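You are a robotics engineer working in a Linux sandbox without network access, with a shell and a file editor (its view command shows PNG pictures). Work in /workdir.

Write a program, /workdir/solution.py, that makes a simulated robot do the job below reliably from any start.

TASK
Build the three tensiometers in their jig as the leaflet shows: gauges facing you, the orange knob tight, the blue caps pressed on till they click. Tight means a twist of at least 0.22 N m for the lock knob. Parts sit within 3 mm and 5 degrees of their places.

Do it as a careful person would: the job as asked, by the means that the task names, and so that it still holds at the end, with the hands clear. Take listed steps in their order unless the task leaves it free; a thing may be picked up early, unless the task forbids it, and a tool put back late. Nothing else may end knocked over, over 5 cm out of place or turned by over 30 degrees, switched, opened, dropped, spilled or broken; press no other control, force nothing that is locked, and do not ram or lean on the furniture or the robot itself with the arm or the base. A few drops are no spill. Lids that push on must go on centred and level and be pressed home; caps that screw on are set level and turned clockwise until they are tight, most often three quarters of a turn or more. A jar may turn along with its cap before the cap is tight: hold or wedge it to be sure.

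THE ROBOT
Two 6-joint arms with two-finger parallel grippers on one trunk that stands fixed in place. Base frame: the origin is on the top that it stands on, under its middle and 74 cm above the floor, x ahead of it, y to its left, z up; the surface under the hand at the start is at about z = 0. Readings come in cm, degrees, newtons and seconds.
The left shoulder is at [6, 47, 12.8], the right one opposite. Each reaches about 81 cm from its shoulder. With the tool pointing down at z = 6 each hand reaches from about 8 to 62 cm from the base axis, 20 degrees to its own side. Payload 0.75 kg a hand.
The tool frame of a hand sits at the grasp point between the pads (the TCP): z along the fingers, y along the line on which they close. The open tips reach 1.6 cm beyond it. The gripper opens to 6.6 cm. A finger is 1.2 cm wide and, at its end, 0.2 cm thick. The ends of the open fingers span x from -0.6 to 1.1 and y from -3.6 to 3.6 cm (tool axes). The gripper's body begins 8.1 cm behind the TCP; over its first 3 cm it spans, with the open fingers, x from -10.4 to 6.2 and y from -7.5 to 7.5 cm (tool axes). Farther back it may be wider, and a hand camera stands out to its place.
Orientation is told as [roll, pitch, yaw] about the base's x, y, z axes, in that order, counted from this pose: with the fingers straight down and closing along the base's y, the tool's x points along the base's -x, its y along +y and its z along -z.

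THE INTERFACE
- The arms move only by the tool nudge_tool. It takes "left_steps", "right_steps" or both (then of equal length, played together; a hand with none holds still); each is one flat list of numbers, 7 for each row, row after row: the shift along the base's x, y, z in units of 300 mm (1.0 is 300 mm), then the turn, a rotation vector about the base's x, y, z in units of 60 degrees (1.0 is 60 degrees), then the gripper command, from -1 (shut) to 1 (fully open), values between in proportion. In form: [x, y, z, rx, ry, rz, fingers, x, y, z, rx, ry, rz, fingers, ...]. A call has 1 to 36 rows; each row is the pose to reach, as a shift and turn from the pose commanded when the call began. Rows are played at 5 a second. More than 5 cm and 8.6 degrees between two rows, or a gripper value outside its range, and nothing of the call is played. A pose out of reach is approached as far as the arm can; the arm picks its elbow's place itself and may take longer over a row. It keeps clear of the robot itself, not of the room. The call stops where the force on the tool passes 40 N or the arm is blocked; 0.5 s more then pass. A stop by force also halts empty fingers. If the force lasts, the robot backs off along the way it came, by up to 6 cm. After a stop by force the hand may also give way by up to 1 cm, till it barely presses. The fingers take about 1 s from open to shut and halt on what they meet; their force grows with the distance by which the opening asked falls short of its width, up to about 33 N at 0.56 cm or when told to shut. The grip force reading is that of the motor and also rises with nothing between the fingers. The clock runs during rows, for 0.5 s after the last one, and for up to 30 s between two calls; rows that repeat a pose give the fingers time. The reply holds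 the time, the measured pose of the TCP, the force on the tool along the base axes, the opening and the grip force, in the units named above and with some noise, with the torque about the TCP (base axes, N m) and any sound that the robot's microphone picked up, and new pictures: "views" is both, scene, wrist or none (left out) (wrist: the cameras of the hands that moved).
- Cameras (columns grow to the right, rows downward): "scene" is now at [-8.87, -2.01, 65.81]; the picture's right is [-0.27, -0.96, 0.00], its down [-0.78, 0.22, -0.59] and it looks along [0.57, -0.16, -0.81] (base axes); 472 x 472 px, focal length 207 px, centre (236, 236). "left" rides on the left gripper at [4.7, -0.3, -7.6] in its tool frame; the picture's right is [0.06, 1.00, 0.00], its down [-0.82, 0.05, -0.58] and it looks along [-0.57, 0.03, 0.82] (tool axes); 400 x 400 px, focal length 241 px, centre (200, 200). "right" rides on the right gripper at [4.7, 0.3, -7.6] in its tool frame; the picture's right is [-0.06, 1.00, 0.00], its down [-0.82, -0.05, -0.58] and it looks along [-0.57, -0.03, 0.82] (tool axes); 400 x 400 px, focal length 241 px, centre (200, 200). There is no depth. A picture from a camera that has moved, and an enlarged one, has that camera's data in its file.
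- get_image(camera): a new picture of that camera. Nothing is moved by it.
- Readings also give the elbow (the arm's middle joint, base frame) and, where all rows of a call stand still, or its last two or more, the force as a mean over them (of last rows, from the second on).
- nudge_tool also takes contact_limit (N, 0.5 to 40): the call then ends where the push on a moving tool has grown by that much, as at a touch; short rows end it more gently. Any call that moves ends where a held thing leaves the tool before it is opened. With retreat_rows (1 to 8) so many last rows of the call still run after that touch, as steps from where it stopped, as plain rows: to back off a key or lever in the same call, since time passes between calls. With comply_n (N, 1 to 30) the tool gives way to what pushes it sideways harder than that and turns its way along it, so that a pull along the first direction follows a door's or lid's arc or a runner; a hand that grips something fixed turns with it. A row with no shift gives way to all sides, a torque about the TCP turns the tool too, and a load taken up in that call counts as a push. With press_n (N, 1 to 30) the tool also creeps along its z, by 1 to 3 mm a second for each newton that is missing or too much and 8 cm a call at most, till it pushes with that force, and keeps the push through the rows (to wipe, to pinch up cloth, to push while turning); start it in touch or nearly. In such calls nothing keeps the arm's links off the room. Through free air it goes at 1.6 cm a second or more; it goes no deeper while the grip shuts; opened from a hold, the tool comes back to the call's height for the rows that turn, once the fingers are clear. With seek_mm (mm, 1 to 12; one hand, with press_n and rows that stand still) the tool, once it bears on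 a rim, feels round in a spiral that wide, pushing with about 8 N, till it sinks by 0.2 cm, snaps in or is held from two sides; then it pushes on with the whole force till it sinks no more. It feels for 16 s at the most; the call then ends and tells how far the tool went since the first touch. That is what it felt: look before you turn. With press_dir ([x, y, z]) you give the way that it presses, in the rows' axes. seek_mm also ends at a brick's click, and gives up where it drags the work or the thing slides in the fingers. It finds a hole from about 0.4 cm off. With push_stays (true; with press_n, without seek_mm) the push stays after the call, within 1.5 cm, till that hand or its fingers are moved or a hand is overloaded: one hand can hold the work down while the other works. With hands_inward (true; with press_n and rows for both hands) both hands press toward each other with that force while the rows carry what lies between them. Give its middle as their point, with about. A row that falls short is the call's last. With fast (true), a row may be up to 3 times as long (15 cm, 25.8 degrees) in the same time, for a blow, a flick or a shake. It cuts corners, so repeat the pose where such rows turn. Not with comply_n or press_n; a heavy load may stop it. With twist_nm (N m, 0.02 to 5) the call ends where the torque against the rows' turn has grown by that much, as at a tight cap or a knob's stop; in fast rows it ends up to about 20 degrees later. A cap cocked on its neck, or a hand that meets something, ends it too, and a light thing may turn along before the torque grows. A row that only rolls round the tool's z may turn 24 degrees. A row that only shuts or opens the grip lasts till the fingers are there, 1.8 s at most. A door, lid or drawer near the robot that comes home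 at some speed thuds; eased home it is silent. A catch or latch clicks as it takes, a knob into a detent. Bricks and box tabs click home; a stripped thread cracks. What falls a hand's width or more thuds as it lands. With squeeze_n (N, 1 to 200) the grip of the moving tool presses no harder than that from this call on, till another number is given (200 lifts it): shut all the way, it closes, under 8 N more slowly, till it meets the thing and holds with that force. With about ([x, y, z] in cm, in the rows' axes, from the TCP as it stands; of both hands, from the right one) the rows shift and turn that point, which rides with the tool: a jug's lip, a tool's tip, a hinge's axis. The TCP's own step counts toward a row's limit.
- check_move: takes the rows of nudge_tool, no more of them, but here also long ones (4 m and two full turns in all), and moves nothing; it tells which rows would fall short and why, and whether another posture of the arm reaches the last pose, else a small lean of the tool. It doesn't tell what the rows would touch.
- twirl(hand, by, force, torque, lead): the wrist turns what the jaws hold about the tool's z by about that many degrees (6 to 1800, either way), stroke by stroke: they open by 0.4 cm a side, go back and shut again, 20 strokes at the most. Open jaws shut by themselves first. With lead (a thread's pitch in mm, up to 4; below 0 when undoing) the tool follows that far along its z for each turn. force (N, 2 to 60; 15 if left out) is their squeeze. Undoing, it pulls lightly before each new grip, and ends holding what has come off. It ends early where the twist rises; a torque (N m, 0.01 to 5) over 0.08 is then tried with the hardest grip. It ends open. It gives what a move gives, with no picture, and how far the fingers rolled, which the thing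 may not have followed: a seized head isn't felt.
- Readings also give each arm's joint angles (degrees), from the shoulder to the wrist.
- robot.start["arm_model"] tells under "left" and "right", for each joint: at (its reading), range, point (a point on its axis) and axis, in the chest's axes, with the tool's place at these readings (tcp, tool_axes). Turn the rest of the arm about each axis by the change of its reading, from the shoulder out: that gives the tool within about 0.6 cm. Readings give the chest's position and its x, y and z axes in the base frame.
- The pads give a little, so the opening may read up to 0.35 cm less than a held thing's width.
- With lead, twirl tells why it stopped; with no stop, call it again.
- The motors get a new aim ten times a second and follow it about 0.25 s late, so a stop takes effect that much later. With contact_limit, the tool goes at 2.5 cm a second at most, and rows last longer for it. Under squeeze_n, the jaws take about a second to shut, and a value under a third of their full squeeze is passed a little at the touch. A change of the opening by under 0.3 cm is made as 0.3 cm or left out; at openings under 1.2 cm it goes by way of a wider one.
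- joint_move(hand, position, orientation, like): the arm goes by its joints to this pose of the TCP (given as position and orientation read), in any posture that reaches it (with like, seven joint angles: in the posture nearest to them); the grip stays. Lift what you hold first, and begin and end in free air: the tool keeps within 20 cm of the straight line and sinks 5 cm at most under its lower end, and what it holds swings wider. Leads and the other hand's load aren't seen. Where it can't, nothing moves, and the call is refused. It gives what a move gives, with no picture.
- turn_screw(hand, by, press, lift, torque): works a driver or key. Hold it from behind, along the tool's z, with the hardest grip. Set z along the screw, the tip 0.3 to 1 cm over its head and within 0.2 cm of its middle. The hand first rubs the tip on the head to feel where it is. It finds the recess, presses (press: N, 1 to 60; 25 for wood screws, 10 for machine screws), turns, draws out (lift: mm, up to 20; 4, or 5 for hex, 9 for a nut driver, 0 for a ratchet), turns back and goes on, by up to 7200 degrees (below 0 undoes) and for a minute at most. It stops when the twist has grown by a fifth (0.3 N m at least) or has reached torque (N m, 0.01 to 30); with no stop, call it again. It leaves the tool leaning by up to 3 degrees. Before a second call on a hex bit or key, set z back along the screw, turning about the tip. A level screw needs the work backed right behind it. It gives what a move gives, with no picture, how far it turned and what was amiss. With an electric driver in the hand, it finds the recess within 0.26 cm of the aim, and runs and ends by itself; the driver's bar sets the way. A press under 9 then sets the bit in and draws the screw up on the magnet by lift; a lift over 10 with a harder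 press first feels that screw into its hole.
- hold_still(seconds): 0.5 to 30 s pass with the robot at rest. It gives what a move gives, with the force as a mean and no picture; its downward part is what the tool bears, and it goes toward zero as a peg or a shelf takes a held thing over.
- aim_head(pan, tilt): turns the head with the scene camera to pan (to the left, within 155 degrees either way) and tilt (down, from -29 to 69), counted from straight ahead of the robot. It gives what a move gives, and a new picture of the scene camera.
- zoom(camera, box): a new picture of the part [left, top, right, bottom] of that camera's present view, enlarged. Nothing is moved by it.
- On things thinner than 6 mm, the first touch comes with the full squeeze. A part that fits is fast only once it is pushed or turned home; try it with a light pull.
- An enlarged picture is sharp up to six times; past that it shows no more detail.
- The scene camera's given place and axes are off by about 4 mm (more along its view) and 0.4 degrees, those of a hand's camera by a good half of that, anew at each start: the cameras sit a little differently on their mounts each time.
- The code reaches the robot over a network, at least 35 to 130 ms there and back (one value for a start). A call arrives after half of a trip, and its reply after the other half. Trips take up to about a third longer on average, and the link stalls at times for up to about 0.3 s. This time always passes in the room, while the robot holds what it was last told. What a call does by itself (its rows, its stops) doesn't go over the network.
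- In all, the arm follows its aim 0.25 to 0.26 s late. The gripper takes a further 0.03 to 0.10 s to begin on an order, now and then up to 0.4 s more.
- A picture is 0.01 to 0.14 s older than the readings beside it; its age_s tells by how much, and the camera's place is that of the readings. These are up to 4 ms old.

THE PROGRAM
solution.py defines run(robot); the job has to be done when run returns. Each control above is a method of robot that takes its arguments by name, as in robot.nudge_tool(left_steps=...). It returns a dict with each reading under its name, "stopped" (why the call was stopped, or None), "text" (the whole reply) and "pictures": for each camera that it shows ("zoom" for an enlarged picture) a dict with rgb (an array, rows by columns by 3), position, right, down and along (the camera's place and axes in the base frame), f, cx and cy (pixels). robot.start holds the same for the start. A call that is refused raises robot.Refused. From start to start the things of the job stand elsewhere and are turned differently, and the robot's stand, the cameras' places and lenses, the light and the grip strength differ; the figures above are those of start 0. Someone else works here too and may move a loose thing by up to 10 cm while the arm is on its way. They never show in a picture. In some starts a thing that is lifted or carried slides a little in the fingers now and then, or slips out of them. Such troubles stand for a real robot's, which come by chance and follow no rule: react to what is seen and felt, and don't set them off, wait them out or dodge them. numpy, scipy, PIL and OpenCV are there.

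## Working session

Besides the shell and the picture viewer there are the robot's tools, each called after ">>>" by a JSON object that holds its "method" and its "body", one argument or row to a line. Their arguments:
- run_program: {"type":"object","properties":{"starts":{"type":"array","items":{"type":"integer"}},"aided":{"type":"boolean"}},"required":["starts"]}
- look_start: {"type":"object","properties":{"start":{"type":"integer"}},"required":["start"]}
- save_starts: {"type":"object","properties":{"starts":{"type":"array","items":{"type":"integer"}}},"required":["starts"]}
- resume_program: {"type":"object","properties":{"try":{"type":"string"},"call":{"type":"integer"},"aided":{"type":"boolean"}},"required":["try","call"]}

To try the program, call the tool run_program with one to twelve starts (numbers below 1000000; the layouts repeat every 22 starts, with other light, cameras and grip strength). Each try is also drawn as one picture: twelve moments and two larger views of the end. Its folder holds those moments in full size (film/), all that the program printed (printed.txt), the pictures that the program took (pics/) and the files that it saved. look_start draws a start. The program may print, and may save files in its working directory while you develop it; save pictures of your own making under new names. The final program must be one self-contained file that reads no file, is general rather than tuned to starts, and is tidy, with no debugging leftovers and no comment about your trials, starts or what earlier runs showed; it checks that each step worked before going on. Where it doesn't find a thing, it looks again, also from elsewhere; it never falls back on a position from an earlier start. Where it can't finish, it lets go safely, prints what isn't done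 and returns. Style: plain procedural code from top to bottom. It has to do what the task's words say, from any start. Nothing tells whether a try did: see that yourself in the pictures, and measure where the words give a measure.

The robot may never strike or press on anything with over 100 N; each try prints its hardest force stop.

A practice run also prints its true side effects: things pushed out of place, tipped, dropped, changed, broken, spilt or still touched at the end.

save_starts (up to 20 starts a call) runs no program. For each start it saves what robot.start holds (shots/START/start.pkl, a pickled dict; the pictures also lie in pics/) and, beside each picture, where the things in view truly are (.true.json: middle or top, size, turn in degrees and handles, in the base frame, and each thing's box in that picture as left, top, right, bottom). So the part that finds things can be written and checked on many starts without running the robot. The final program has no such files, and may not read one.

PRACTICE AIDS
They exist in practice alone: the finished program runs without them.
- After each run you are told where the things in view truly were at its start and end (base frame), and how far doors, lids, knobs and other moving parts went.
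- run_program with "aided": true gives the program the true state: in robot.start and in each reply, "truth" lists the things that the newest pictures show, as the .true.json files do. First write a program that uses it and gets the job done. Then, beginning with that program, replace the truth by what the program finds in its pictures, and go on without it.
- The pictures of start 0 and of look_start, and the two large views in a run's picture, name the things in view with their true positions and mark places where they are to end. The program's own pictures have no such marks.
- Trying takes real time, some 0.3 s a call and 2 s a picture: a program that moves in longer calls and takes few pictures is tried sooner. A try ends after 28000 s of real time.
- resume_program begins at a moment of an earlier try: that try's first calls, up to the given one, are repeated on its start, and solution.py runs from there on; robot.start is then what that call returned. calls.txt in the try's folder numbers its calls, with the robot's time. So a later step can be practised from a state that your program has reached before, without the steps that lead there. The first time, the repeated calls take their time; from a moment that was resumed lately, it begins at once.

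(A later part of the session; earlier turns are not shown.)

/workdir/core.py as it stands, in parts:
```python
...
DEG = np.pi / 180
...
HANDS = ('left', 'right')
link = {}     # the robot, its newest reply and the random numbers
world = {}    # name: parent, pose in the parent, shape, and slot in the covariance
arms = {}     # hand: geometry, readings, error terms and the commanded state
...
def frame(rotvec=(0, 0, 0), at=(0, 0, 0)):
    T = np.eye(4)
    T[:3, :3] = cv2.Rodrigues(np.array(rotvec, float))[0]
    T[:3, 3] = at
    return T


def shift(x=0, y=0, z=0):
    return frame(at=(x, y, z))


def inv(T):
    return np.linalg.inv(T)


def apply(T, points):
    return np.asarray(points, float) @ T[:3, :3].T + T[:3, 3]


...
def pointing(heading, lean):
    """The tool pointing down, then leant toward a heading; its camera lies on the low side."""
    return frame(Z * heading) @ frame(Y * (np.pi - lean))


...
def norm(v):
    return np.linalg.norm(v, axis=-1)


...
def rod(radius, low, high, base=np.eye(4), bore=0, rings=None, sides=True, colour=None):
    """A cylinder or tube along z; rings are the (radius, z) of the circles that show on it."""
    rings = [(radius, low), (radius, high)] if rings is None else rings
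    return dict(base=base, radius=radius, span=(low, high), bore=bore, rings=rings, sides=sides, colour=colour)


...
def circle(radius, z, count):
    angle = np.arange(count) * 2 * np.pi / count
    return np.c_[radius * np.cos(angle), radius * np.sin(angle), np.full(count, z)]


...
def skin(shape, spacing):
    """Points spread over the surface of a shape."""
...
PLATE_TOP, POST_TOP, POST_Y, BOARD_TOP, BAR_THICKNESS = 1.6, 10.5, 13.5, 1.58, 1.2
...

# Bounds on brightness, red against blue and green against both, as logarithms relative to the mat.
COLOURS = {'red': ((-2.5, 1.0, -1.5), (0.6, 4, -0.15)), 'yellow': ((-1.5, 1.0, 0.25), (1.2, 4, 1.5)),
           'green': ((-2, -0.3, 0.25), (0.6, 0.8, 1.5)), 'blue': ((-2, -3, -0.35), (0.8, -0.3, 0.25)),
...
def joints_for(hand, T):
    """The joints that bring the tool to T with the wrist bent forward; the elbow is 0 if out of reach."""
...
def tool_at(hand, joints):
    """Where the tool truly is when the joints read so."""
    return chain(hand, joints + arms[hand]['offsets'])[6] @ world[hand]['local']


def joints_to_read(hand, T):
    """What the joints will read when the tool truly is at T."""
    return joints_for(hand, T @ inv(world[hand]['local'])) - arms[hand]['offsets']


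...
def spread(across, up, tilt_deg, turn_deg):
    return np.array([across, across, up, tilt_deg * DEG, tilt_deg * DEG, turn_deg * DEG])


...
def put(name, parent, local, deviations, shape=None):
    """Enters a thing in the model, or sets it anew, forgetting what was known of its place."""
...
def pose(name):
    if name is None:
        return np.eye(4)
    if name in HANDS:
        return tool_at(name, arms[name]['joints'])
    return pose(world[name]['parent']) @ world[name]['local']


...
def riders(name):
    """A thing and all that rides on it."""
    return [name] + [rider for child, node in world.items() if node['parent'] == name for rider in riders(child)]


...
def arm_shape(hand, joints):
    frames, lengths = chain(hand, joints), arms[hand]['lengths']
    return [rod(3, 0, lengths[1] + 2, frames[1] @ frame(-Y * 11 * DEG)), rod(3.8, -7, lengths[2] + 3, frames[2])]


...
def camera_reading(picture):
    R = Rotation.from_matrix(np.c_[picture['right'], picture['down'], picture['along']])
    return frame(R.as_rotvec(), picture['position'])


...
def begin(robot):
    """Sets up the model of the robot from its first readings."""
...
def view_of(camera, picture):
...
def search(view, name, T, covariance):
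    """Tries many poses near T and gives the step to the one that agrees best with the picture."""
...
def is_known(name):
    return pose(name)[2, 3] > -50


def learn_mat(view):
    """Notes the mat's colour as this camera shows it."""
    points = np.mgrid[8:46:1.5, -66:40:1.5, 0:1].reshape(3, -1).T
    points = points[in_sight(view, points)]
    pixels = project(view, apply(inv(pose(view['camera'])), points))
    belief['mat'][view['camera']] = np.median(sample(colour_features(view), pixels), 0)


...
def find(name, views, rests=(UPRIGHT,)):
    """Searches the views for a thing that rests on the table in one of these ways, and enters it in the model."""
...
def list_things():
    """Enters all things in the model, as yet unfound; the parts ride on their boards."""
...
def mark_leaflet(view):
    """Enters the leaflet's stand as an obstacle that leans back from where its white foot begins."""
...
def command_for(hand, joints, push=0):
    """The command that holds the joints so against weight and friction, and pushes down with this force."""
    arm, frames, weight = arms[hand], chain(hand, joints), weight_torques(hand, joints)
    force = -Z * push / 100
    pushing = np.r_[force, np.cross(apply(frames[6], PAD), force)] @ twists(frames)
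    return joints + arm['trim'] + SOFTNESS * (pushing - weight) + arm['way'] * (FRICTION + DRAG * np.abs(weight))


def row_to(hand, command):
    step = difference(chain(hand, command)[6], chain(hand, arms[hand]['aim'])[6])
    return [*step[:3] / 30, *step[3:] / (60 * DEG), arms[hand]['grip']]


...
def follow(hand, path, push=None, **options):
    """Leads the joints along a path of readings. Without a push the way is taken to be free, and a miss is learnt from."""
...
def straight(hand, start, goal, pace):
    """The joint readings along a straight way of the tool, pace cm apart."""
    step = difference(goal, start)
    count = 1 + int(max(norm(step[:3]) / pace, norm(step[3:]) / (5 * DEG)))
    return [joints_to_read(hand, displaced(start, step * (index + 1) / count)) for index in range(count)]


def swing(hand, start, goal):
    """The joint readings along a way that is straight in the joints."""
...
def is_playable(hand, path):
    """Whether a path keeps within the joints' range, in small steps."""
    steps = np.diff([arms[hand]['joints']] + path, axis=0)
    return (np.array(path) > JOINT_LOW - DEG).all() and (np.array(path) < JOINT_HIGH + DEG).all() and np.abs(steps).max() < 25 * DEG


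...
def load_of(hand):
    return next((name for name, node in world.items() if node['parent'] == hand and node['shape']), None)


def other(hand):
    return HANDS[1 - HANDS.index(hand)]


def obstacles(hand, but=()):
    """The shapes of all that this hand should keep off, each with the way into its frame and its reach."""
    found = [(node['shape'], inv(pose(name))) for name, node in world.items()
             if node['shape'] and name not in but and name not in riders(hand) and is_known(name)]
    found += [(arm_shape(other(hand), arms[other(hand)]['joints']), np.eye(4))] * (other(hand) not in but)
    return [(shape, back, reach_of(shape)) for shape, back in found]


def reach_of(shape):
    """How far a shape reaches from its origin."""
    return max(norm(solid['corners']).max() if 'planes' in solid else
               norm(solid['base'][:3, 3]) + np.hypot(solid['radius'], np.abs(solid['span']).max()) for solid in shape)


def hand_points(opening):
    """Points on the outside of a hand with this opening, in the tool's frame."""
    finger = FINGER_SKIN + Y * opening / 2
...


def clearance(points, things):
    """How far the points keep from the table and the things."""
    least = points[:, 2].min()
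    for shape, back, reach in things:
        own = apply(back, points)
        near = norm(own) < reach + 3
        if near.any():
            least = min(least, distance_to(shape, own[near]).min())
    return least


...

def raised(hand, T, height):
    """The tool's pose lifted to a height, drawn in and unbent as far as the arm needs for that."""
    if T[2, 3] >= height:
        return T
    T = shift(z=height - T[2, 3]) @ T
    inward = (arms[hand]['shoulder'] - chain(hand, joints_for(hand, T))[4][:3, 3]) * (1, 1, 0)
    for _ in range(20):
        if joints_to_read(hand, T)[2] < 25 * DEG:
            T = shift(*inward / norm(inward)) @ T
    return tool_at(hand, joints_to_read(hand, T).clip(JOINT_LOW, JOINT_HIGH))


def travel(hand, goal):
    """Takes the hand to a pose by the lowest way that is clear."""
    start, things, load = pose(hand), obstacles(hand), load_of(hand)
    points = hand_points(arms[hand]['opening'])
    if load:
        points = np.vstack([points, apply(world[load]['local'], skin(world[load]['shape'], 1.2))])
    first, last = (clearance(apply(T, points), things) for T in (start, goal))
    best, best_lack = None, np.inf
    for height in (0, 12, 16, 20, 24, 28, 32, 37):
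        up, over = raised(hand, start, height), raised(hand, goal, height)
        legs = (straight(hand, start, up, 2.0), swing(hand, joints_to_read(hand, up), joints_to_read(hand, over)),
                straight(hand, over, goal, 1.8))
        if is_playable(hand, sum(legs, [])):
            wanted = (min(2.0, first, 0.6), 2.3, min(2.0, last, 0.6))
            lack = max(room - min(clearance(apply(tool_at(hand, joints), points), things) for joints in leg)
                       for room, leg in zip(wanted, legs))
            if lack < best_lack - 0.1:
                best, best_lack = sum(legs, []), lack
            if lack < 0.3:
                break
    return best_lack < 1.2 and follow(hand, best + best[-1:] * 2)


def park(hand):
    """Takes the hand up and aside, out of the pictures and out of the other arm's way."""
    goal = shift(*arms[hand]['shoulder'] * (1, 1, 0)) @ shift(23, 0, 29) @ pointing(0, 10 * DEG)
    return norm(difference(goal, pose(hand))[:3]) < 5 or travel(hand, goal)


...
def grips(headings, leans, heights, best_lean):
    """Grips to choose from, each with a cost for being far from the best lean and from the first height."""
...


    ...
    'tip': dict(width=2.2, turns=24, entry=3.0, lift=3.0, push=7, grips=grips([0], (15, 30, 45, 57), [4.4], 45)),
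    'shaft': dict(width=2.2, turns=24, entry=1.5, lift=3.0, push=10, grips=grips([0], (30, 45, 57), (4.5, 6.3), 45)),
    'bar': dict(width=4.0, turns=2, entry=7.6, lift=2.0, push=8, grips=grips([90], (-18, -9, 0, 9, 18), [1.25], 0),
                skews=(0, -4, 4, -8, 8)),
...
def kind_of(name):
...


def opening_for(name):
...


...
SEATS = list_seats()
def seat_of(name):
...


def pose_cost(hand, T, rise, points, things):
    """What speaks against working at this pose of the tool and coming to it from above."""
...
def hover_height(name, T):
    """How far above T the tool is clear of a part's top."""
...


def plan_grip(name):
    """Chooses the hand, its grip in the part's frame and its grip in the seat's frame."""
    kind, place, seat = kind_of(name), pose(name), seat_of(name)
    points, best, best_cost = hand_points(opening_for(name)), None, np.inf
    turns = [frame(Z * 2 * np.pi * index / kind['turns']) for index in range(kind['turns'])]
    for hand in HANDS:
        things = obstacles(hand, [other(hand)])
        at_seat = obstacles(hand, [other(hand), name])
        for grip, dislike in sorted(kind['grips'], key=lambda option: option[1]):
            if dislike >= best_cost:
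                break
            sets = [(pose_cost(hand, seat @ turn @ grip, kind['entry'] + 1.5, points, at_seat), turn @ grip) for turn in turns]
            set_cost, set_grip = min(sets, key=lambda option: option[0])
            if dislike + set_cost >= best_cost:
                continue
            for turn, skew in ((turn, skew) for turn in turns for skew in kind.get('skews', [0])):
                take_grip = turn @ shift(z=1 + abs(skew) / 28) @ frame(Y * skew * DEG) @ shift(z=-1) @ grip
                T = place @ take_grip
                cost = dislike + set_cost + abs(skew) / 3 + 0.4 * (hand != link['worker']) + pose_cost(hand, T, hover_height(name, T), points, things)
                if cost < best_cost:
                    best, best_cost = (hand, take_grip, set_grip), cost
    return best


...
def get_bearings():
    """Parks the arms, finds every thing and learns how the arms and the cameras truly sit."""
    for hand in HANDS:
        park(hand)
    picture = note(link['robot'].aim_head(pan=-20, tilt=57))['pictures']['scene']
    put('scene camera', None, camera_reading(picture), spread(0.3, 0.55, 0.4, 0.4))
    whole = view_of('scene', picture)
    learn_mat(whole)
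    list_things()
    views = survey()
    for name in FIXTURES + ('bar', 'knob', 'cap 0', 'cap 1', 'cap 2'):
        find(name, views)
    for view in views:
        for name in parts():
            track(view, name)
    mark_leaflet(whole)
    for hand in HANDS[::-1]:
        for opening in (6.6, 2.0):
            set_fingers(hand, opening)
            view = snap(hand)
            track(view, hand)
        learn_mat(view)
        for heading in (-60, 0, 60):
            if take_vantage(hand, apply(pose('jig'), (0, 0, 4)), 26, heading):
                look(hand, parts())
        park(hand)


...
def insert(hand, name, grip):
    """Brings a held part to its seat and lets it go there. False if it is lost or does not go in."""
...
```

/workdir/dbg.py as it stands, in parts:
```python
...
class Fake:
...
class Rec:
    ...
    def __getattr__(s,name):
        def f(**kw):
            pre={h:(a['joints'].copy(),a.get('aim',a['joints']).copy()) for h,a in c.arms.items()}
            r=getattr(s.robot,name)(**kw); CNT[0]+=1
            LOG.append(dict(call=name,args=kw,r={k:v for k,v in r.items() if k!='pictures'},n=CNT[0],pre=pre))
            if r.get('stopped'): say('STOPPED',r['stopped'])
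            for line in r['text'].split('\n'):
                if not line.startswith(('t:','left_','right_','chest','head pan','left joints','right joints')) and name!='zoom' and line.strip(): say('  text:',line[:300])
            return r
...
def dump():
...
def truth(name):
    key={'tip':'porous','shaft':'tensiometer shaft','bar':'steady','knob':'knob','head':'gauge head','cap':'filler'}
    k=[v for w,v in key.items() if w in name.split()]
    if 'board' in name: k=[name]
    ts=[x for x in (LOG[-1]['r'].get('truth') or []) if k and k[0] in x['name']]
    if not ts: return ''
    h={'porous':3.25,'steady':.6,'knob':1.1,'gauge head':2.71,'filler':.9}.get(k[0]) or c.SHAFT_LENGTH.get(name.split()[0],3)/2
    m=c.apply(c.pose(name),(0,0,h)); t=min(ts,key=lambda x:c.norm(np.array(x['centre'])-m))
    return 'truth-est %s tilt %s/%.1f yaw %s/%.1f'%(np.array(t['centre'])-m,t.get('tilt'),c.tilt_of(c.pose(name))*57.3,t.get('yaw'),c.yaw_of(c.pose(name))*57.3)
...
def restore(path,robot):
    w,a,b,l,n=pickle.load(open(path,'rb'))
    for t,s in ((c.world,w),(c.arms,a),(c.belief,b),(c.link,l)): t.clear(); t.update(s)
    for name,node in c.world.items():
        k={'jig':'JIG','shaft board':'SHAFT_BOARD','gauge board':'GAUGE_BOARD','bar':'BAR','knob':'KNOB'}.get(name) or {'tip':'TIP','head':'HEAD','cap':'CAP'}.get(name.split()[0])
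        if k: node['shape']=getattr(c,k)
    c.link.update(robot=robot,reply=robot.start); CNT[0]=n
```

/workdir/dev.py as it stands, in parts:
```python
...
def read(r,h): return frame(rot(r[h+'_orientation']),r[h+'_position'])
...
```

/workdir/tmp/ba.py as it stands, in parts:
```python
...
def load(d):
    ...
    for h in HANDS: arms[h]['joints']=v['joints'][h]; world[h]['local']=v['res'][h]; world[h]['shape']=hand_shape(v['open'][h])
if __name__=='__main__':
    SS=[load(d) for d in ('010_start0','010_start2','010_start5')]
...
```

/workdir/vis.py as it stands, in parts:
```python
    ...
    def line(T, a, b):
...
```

```bash
cd /workdir && cat > tmp/sc3.py <<'EOF'
import sys,pickle,re; sys.path.insert(0,'/workdir')
import dbg, core as c
from core import *
from scipy.optimize import minimize
class R: start=None
dbg.restore('/workdir/runs/020_start8/cp_knob.pkl',R)
hand='right'; sh=arms[hand]['shoulder']
o=pickle.load(open('/workdir/runs/021_start8/probe.pkl','rb'))
Ts=[];ok=[];Q=[]
for T,q,n,t in o:
    if 'reach' in t and 'short' not in t: good=True
    elif re.search(r'short: row %d \(row %d: the arm would meet'%(n,n),t): good=False
    else: continue
    Ts.append(T);ok.append(good);Q.append(q)
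Ts=np.array(Ts);ok=np.array(ok);Q=np.array(Q)
near=norm(Ts[:,:2,3]-sh[:2])<23
print(near.sum(),(~near).sum(),ok[~near].sum())
import cv2
im=np.full((700,1400,3),255,'u1')
for T,g in zip(Ts[near],ok[near]):
    d=T[:3,3]-sh; r=np.hypot(*d[:2]); col=(0,160,0) if g else (0,0,255)
    cv2.circle(im,(int(350+d[1]*-15),int(500-d[0]*15)),3,col,-1)
    cv2.circle(im,(int(700+(r-8)*45),int(650-T[2,3]*60)),3,col,-1)
cv2.imwrite('/workdir/tmp/a.png',im)
EOF
python3 tmp/sc3.py
```

```text
610 3 3
```

View /workdir/tmp/a.png

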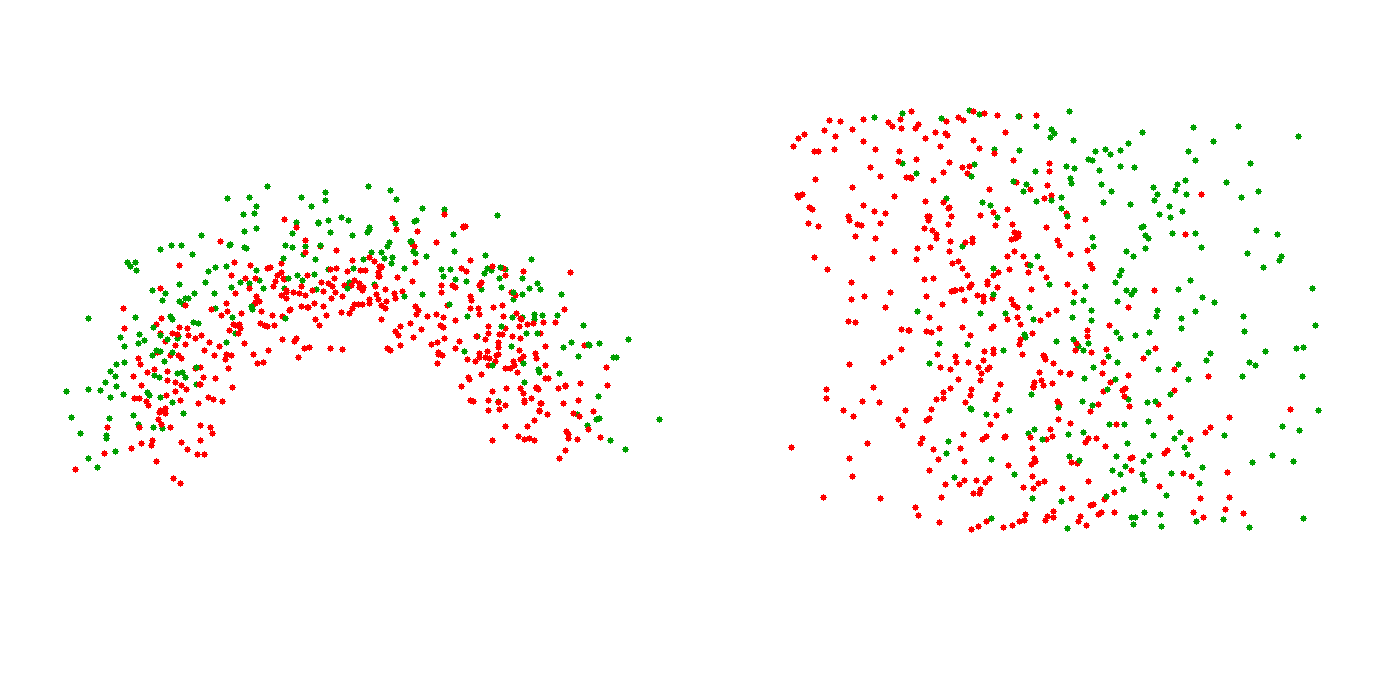

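```bash
cd /workdir && cat > tmp/sc4.py <<'EOF'
exec(open('/workdir/tmp/sc3.py').read().split('import cv2')[0])
Ts,ok,Q=Ts[near],ok[near],Q[near]
# hand as spheres, body as a radius profile
def feats(p):
    return p
rng=np.random.default_rng(0)
def gap(x):
    S=x[:24].reshape(6,4); prof=x[24:31]
    cen=np.vstack([S[:,:3],S[:,:3]*(1,-1,1)]); rad=np.r_[S[:,3],S[:,3]]
    P=np.einsum('nij,kj->nki',Ts[:,:3,:3],cen)+Ts[:,None,:3,3]
    r=norm(P[...,:2]-sh[:2]); z=P[...,2]
    return (r-np.interp(z,[0,3,6,9,13,18,26],prof)-rad).min(1)
def loss(x):
    g=gap(x); s=np.where(ok,1,-1)
    return np.logaddexp(0,-s*g/0.2).sum()+0.02*((x-x0)**2).sum()
x0=np.r_[0,3.3,1,2, 0,4.5,-4,3, 0,5,-9.5,4, 4.7,0,-8.5,3.5, -8,0,-12,4, 0,0,-17,5, 10,9,7.5,6,5,4,2.]
r=minimize(loss,x0,method='Powell',options=dict(maxiter=30))
r=minimize(loss,r.x,method='BFGS')
x=r.x; print(r.fun); print(x[:24].reshape(6,4).round(1),x[24:].round(1))
g=gap(x)
for m in (-.3,0,.3,.6,1): print(m,'refused but predicted ok',((g>m)&~ok).sum(),'ok but excluded',((g<=m)&ok).sum())
print(np.sort(g[~ok])[-8:].round(1), np.sort(g[ok])[:8].round(1))
for i in np.where((g>0.3)&~ok)[0]: print((Q[i]*57.3).round(0),Ts[i,:3,3].round(1),g[i].round(1))
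EOF
OMP_NUM_THREADS=1 python3 tmp/sc4.py
```

```text
610 3 3
141.63738352617654
[[  0.1   4.2   2.3   1.1]
 [ -2.7   5.8  -1.6   0.5]
 [  1.4   5.   -6.    4. ]
 [  2.2   0.  -11.4   5.3]
 [ -6.3  -3.6 -13.8   5.8]
 [ -0.   -0.  -17.    5. ]] [10.2 11.  10.5  8.4  7.1 -5.5  2. ]
-0.3 refused but predicted ok 48 ok but excluded 6
0 refused but predicted ok 27 ok but excluded 29
0.3 refused but predicted ok 11 ok but excluded 52
0.6 refused but predicted ok 6 ok but excluded 69
1 refused but predicted ok 3 ok but excluded 97
[0.5 0.6 0.6 0.8 0.9 1.4 1.5 3.5] [-0.9 -0.7 -0.6 -0.6 -0.4 -0.3 -0.3 -0.3]
[-25. -27. 153. -18.  32.  36.] [ 21.  -57.4   4.1] 0.6
[ 60. -15. 142.  -4.  50.  50.] [ 15.5 -32.9   4.3] 0.4
[-64.  -3. 138.  -9.  58. -24.] [ 10.4 -61.5   2.7] 0.3
[-19. -19. 145.  -9.  47.  50.] [ 21.3 -54.8   4.5] 0.5
[ 11. -17. 152.   6.  26. -13.] [ 24.7 -42.6   2.2] 0.5
[-67. -27. 149.  39.  49. -86.] [ 21.3 -58.6   7.6] 1.4
[-19. -31. 141.  -0.  70.  14.] [ 17.8 -51.    8.8] 0.8
[ -73.   -4.  139.   20.   50. -115.] [ 16.3 -62.6   2.9] 0.9
[-43. -15. 140.  -0.  56. 150.] [ 18.1 -58.4   5.2] 1.5
[-73. -29. 147.  10.  42. -26.] [ 13.7 -64.2   6.9] 3.5
[-58.  -3. 134. -10.  65. 155.] [ 11.8 -61.9   4.6] 0.6
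```

```bash
cd /workdir && ls shots | sort -n | tr '\n' ' '; cat > tmp/layouts.py <<'EOF'
import sys,pickle,json,glob; sys.path.insert(0,'/workdir')
import dbg, core as c
from core import *
out={}
for s in range(22):
    st=pickle.load(open(f'/workdir/shots/{s}/start.pkl','rb'))
    begin(dbg.Fake(st)); pic=st['pictures']['scene']
    put('scene camera', None, camera_reading(pic), spread(0.3, 0.55, 0.4, 0.4))
    v=view_of('scene',pic); learn_mat(v); list_things()
    okj=find('jig',[v]); mark_leaflet(v)
    th={}
    for f in glob.glob(f'/workdir/shots/{s}/pics/*.true.json'):
        for t in json.load(open(f))['things']: th[(t['name'],tuple(t['centre']))]=t
    th=list(th.values()); by=lambda k:[t for t in th if k in t['name']]
    out[s]=dict(jig=pose('jig'),things=th,leaflet=(pose('leaflet'),world['leaflet']['shape']) if 'leaflet' in world else None)
    print(s,okj,pose('jig')[:2,3].round(1),{k:len(by(k)) for k in ('porous','tensiometer shaft','gauge head','steady','filler','knob','shaft board','gauge board')}.values(),[t['centre'][:2] for t in by('filler')+by('knob')+by('steady')])
pickle.dump(out,open('/workdir/tmp/layouts.pkl','wb'))
EOF
OMP_NUM_THREADS=1 python3 tmp/layouts.py | sed 's/dict_values//'
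```

```text
0 1 2 3 4 5 6 7 8 9 10 11 12 13 14 15 16 17 18 19 20 21 0 True [ 31.2 -12.8] ([3, 3, 3, 1, 3, 1, 1, 1]) [[20.2, -33.6], [24.8, -36.2], [24.2, -44.7], [22.4, -54.6], [15.5, -15.7]]
1 True [ 30.4 -11.9] ([3, 3, 3, 1, 3, 1, 1, 1]) [[16.7, -33.4], [21.7, -32.2], [21.1, -42.7], [18.9, -49.6], [16.3, -13.2]]
2 True [ 30.1 -12.1] ([3, 3, 3, 1, 3, 1, 1, 1]) [[22.4, -32.2], [31.0, -36.2], [19.8, -40.5], [24.0, -49.9], [21.0, -10.5]]
3 True [ 31.1 -11.7] ([3, 3, 3, 1, 3, 1, 1, 1]) [[27.3, -33.3], [19.0, -35.2], [25.4, -40.5], [25.8, -49.4], [16.4, -15.6]]
4 True [ 35.3 -26.5] ([3, 3, 3, 1, 3, 1, 0, 1]) [[27.5, -47.8], [21.7, -51.4], [26.8, -52.4], [18.9, -63.3], [24.9, -24.6]]
5 True [ 30.8 -11.6] ([3, 3, 3, 1, 3, 1, 1, 1]) [[26.4, -37.5], [11.0, -35.2], [17.3, -34.9], [22.4, -51.8], [16.7, -11.6]]
6 True [30.  -2.1] ([3, 3, 2, 1, 3, 1, 1, 1]) [[14.2, -22.4], [9.5, -19.5], [16.0, -30.0], [19.2, -39.1], [17.4, -1.6]]
7 True [ 35.5 -26.9] ([3, 3, 3, 1, 3, 1, 0, 1]) [[16.6, -36.8], [23.1, -50.5], [28.2, -48.7], [18.0, -58.8], [23.3, -27.5]]
8 True [ 35.5 -26.9] ([3, 3, 3, 1, 3, 1, 0, 1]) [[21.8, -47.2], [26.9, -46.6], [28.6, -52.0], [17.4, -53.1], [23.0, -27.6]]
9 True [ 30.5 -22.3] ([3, 3, 3, 1, 3, 1, 0, 1]) [[8.3, -35.1], [12.8, -36.5], [18.2, -57.1], [18.8, -63.8], [19.7, -22.7]]
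10 True [26.  -6.9] ([3, 3, 3, 1, 3, 1, 1, 1]) [[19.5, -25.0], [15.1, -25.1], [19.8, -31.6], [7.7, -33.1], [12.6, -6.0]]
11 True [ 31.3 -12.1] ([3, 3, 3, 1, 3, 1, 1, 1]) [[15.7, -32.0], [28.2, -39.9], [23.3, -32.2], [22.2, -53.4], [17.6, -8.1]]
12 True [ 30.3 -16.7] ([3, 3, 3, 1, 3, 1, 1, 1]) [[30.7, -36.3], [20.5, -38.2], [15.4, -37.6], [14.8, -56.5], [18.7, -18.2]]
13 True [ 35.6 -27.1] ([3, 3, 3, 1, 3, 1, 0, 0]) [[31.5, -45.8], [24.3, -52.4], [17.7, -54.0], [32.7, -56.4], [21.2, -25.9]]
14 True [ 30.8 -11.9] ([3, 3, 3, 1, 3, 1, 1, 1]) [[20.9, -30.8], [25.8, -36.2], [20.7, -39.0], [21.5, -48.6], [21.4, -10.3]]
15 True [ 30.2 -11.3] ([3, 3, 3, 1, 3, 1, 1, 1]) [[17.3, -33.4], [21.7, -38.4], [10.0, -33.5], [28.6, -41.6], [15.4, -14.0]]
16 True [ 30.5 -12.1] ([3, 3, 3, 1, 3, 1, 1, 1]) [[11.0, -22.7], [11.0, -31.5], [23.7, -47.6], [25.3, -54.3], [20.5, -11.1]]
17 True [ 31.1 -11.9] ([3, 3, 3, 1, 3, 1, 1, 1]) [[15.8, -28.4], [9.4, -27.1], [21.3, -37.8], [19.0, -53.8], [19.4, -8.1]]
18 True [25.8 -7.5] ([3, 3, 3, 1, 3, 1, 1, 1]) [[14.7, -27.5], [15.4, -32.6], [3.0, -30.9], [22.0, -32.8], [14.0, -5.6]]
19 True [25.6 -7.2] ([3, 3, 3, 1, 3, 1, 1, 1]) [[11.3, -28.5], [13.6, -33.3], [25.2, -33.2], [22.0, -49.8], [12.9, -8.5]]
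20 True [ 30.5 -21.3] ([3, 3, 3, 1, 3, 1, 0, 1]) [[11.7, -34.4], [20.3, -45.7], [28.9, -43.9], [16.6, -54.8], [19.7, -20.1]]
21 True [30.1 -1.2] ([3, 3, 3, 1, 3, 1, 1, 1]) [[24.2, -22.0], [22.8, -16.6], [12.8, -31.2], [24.4, -38.0], [15.4, -4.1]]
```

```bash
cd /workdir && cat > tmp/sc5.py <<'EOF'
exec(open('/workdir/tmp/sc3.py').read().split('import cv2')[0])
Ts,ok,Q=Ts[near],ok[near],Q[near]
P=np.einsum('nij,kj->nki',Ts[:,:3,:3],hand_points(6.6))+Ts[:,None,:3,3]
r=norm(P[...,:2]-sh[:2]); z=P[...,2]
def gap(x):
    out=np.inf
    for R_,H in x.reshape(-1,2):
        a,b=r-R_,z-H
        out=np.minimum(out,np.where((a>0)&(b>0),np.hypot(a,b),np.maximum(a,b)).min(1))
    return out
def loss(x): return np.logaddexp(0,-np.where(ok,1,-1)*gap(x)/0.3).sum()
for x0 in ([11,7,7,16],[11.5,4,9,10,6,17]):
    res=minimize(loss,np.array(x0,float),method='Powell',options=dict(maxiter=8)); g=gap(res.x); print(res.fun,res.x.round(1))
    for m in (-1,-.5,0,.5,1,1.5,2): print('  ',m,'refused but predicted ok',((g>m)&~ok).sum(),'ok but excluded',((g<=m)&ok).sum())
EOF
OMP_NUM_THREADS=1 python3 tmp/sc5.py
```

```text
610 3 3
154.33850515533155 [11.7  8.  -8.1 16. ]
   -1 refused but predicted ok 144 ok but excluded 2
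   -0.5 refused but predicted ok 77 ok but excluded 7
   0 refused but predicted ok 23 ok but excluded 30
   0.5 refused but predicted ok 10 ok but excluded 77
   1 refused but predicted ok 5 ok but excluded 118
   1.5 refused but predicted ok 2 ok but excluded 163
   2 refused but predicted ok 2 ok but excluded 190
153.41588599176598 [11.4  8.6  4.5  7.2 -0.4  8.6]
   -1 refused but predicted ok 140 ok but excluded 1
   -0.5 refused but predicted ok 85 ok but excluded 6
   0 refused but predicted ok 25 ok but excluded 26
   0.5 refused but predicted ok 12 ok but excluded 80
   1 refused but predicted ok 8 ok but excluded 122
   1.5 refused but predicted ok 3 ok but excluded 167
   2 refused but predicted ok 1 ok but excluded 195
```

```bash
cd /workdir && python3 - <<'EOF'
p='src/b_things.py'; s=open(p).read()
s=s.replace('''
# Bounds on brightness''','''FOOT_GUARD, MAST_GUARD = [rod(11.2, -12.8, -5)], [rod(6.4, 0, 4.4), rod(4.7, 0, 45, frame(-Y * 14 * DEG))]

# Bounds on brightness''')
open(p,'w').write(s)

p='src/f_move.py'; s=open(p).read()
old=s[s.index("def obstacles("):s.index("def reach_of")]
new='''def guards():
    """The room round the robot's own body that the arms refuse to enter, in the form of obstacles."""
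    return [(MAST_GUARD, np.eye(4), 50)] + [(FOOT_GUARD, shift(*-arm['shoulder']), 20) for arm in arms.values()]


def obstacles(hand, but=()):
    """The shapes of all that this hand should keep off, each with the way into its frame and its reach."""
    found = [(node['shape'], inv(pose(name))) for name, node in world.items()
             if node['shape'] and name not in but and name not in riders(hand) and is_known(name)]
    found += [(arm_shape(other(hand), arms[other(hand)]['joints']), np.eye(4))] * (other(hand) not in but)
    return [(shape, back, reach_of(shape)) for shape, back in found]


'''
s=s.replace(old,new)
s=s.replace('''def clearance(points, things):
    """How far the points keep from the table and the things."""
    least = points[:, 2].min()
''','''def clearance(points, things, table=True):
    """How far the points keep from the table and the things."""
    least = points[:, 2].min() if table else 3.0
''')
s=s.replace('''def raised(hand''','''def is_allowed(hand, T):
    """Asks the robot whether it can come down to a pose, and a little nearer still, if that lies close to its body."""
    if clearance(apply(T, hand_points(6.6)), guards(), table=False) > 2.5:
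        return True
    body = min((np.zeros(3), arms[hand]['shoulder']), key=lambda point: norm(point - T[:3, 3]))
    inward = (body - T[:3, 3]) * (1, 1, 0)
    poses = raised(hand, T, 22), shift(z=3) @ T, shift(*0.3 * inward / norm(inward)) @ T
    rows = [float(number) for pose_ in poses for number in row_to(hand, command_for(hand, joints_to_read(hand, pose_)))]
    return 'short' not in link['robot'].check_move(**{hand + '_steps': rows})['text']


def raised(hand''')
old=s[s.index("def travel("):s.index("def park(")]
new='''def travel(hand, goal):
    """Takes the hand to a pose by the lowest way that is clear."""
    start, things, load = pose(hand), obstacles(hand), load_of(hand)
    own = points = hand_points(arms[hand]['opening'])
    if load:
        points = np.vstack([own, apply(world[load]['local'], skin(world[load]['shape'], 1.2))])

    def room_at(T):
        return min(clearance(apply(T, points), things), clearance(apply(T, own), guards(), table=False) + 0.5)

    best, best_lack = None, np.inf
    for height in (0, 12, 16, 20, 24, 28, 32, 37):
        up, over = raised(hand, start, height), raised(hand, goal, height)
        legs = (straight(hand, start, up, 2.0), swing(hand, joints_to_read(hand, up), joints_to_read(hand, over)),
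                straight(hand, over, goal, 1.8))
        if is_playable(hand, sum(legs, [])):
            wanted = (min(room_at(start), 0.6), 2.3, min(room_at(goal), 0.6))
            lack = max(room - min(room_at(tool_at(hand, joints)) for joints in leg) for room, leg in zip(wanted, legs))
            if lack < best_lack - 0.1:
                best, best_lack = sum(legs, []), lack
            if lack < 0.3:
                break
    return best_lack < 1.2 and follow(hand, best + best[-1:] * 2)


'''
s=s.replace(old,new)
open(p,'w').write(s)

p='src/g_plan.py'; s=open(p).read()
s=s.replace('''things = obstacles(hand, [other(hand)])''','''things = obstacles(hand, [other(hand)]) + guards()''')
s=s.replace("if cost < best_cost:\n","if cost < best_cost and is_allowed(hand, T):\n")
s=s.replace("""    'shaft': dict(width=2.2, turns=24, entry=1.5, lift=3.0, push=10, grips=grips([0], (30, 45, 57), (4.5, 6.3), 45)),
""","""    **{colour: dict(width=2.2, turns=24, entry=1.5, lift=3.0, push=8, grips=grips([0], (15, 30, 45, 57, 68), heights, 35))
       for colour, heights in (('red', (4.5, 6.3)), ('yellow', (4.5, 6.3, 8.3)), ('green', (4.5, 6.3, 8.3, 10.3)))},
""")
open(p,'w').write(s)
EOF
python3 build.py; cat > tmp/harness.py <<'EOF'
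import sys,pickle,time; sys.path.insert(0,'/workdir')
import dbg, core as c
from core import *
LAY=pickle.load(open('/workdir/tmp/layouts.pkl','rb'))
def oracle(hand,T): return clearance(apply(T,hand_points(5.5)),guards(),table=False)>0.6
c.is_allowed=oracle
def setup(s):
    st=pickle.load(open(f'/workdir/shots/{s}/start.pkl','rb')); begin(dbg.Fake(st)); list_things(); L=LAY[s]; Z6=np.zeros(6)
    by=lambda k:[t for t in L['things'] if k in t['name']]
    put('jig',None,shift(round(L['jig'][0,3]/5)*5+.5,L['jig'][1,3]),Z6)
    if L['leaflet']: put('leaflet',None,L['leaflet'][0],Z6,L['leaflet'][1])
    tips=by('porous'); yaw=(tips[0]['yaw']+180)*DEG; mid=np.mean([t['centre'] for t in tips],0)*(1,1,0)
    put('shaft board',None,frame(Z*yaw,mid)@shift(4.2),Z6)
    for t in by('tensiometer shaft'):
        n={7.5:'red',9.5:'yellow',11.5:'green'}[t['size'][2]]+' shaft'; world[n]['local']=inv(pose('shaft board'))@shift(*t['centre'][:2],BOARD_TOP)
    hs=sorted(by('gauge head'),key=lambda t:-t['centre'][1]); gb=by('gauge board')
    yaw=(gb[0]['yaw']+90)*DEG if gb else (hs[0]['yaw']+76)*DEG
    put('gauge board',None,frame(Z*yaw,np.array((gb[0] if gb else hs[1])['centre'])*(1,1,0)),Z6)
    for i,t in enumerate(hs): world[f'head {i}']['local']=world[f'head {i}']['local']@frame(Z*((t['yaw']+90)*DEG-yaw))
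    b=by('steady')[0]; put('bar',None,frame(Z*(b['yaw']+90)*DEG,np.array(b['centre'])*(1,1,0)),Z6)
    put('knob',None,shift(*by('knob')[0]['centre'][:2]),Z6)
    for i,t in enumerate(by('filler')): put(f'cap {i}',None,shift(*t['centre'][:2]),Z6)
    for h in HANDS:
        arms[h]['joints']=joints_for(h,shift(*arms[h]['shoulder']*(1,1,0))@shift(23,0,29)@pointing(0,10*DEG))
g=lambda T:'%.0f/%.0f'%(np.arctan2(-T[1,0],-T[0,0])*57.3,np.arcsin(np.clip(-T[2,0],-1,1))*57.3)
def cost(name,plan):
    hand,a,b=plan; pts=hand_points(opening_for(name)); T=pose(name)@a
    return pose_cost(hand,T,hover_height(name,T),pts,obstacles(hand,[other(hand)])+guards()),pose_cost(hand,seat_of(name)@b,kind_of(name)['entry']+1.5,pts,obstacles(hand,[other(hand),name]))
if __name__=='__main__':
  for s in [int(a) for a in sys.argv[1:]]:
    setup(s); t0=time.time(); line=[]
    for name in SEATS:
        plan=plan_grip(name)
        if plan is None: line.append(name+' NONE')
        else:
            link['worker']=plan[0]; a,b=cost(name,plan)
            if a+b>4: line.append('%s %s %s>%s h%.0f (%.0f,%.0f)'%(name,plan[0][0],g(pose(name)@plan[1]),g(seat_of(name)@plan[2]),plan[1][2,3],a,b))
        put(name,'jig',inv(pose('jig'))@seat_of(name),np.zeros(6))
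    print(s,'%.0fs'%(time.time()-t0),' | '.join(line),flush=True)
EOF
export OMP_NUM_THREADS=1; (python3 tmp/harness.py $(seq 0 10) > tmp/h1.txt 2>&1 &) ; python3 tmp/harness.py $(seq 11 21) > tmp/h2.txt 2>&1; sleep 10; cat tmp/h1.txt tmp/h2.txt
```

```text
0 16s green shaft r 90/68>90/68 h7 (4,1)
1 15s 
2 17s tip 1 l -162/30>-60/30 h5 (2,2)
3 16s tip 1 l -156/30>-60/30 h5 (2,2)
4 15s 
5 15s cap 1 r 60/-15>-15/-15 h2 (3,1)
6 15s head 0 NONE | head 2 NONE | cap 0 r 120/30>45/30 h2 (3,1)
7 15s head 2 NONE
8 15s 
9 14s cap 0 NONE | cap 1 r 60/-15>30/-15 h2 (4,1)
10 16s bar r -88/-18>-90/-18 h2 (4,1)
11 16s tip 2 r 110/45>-30/45 h5 (3,2)
12 15s tip 0 l -131/45>-90/45 h5 (2,2) | tip 1 l -101/45>-75/45 h5 (2,2) | cap 0 r 75/30>45/30 h2 (3,1)
13 15s cap 0 r 45/30>45/30 h2 (3,1)
14 16s tip 2 r 67/30>-0/30 h5 (3,2)
15 15s 
16 15s 
17 15s tip 1 l -86/45>-105/45 h5 (2,2)
18 16s bar r -84/-18>-90/-18 h2 (3,1) | cap 2 r -150/45>60/45 h2 (3,1)
19 16s bar r -83/-18>-90/-18 h2 (3,1)
20 15s 
21 16s bar r -94/-18>-90/-18 h2 (4,1) | head 0 NONE | cap 0 r 135/45>60/45 h2 (3,1) | cap 1 r -30/15>45/15 h2 (3,1)
```

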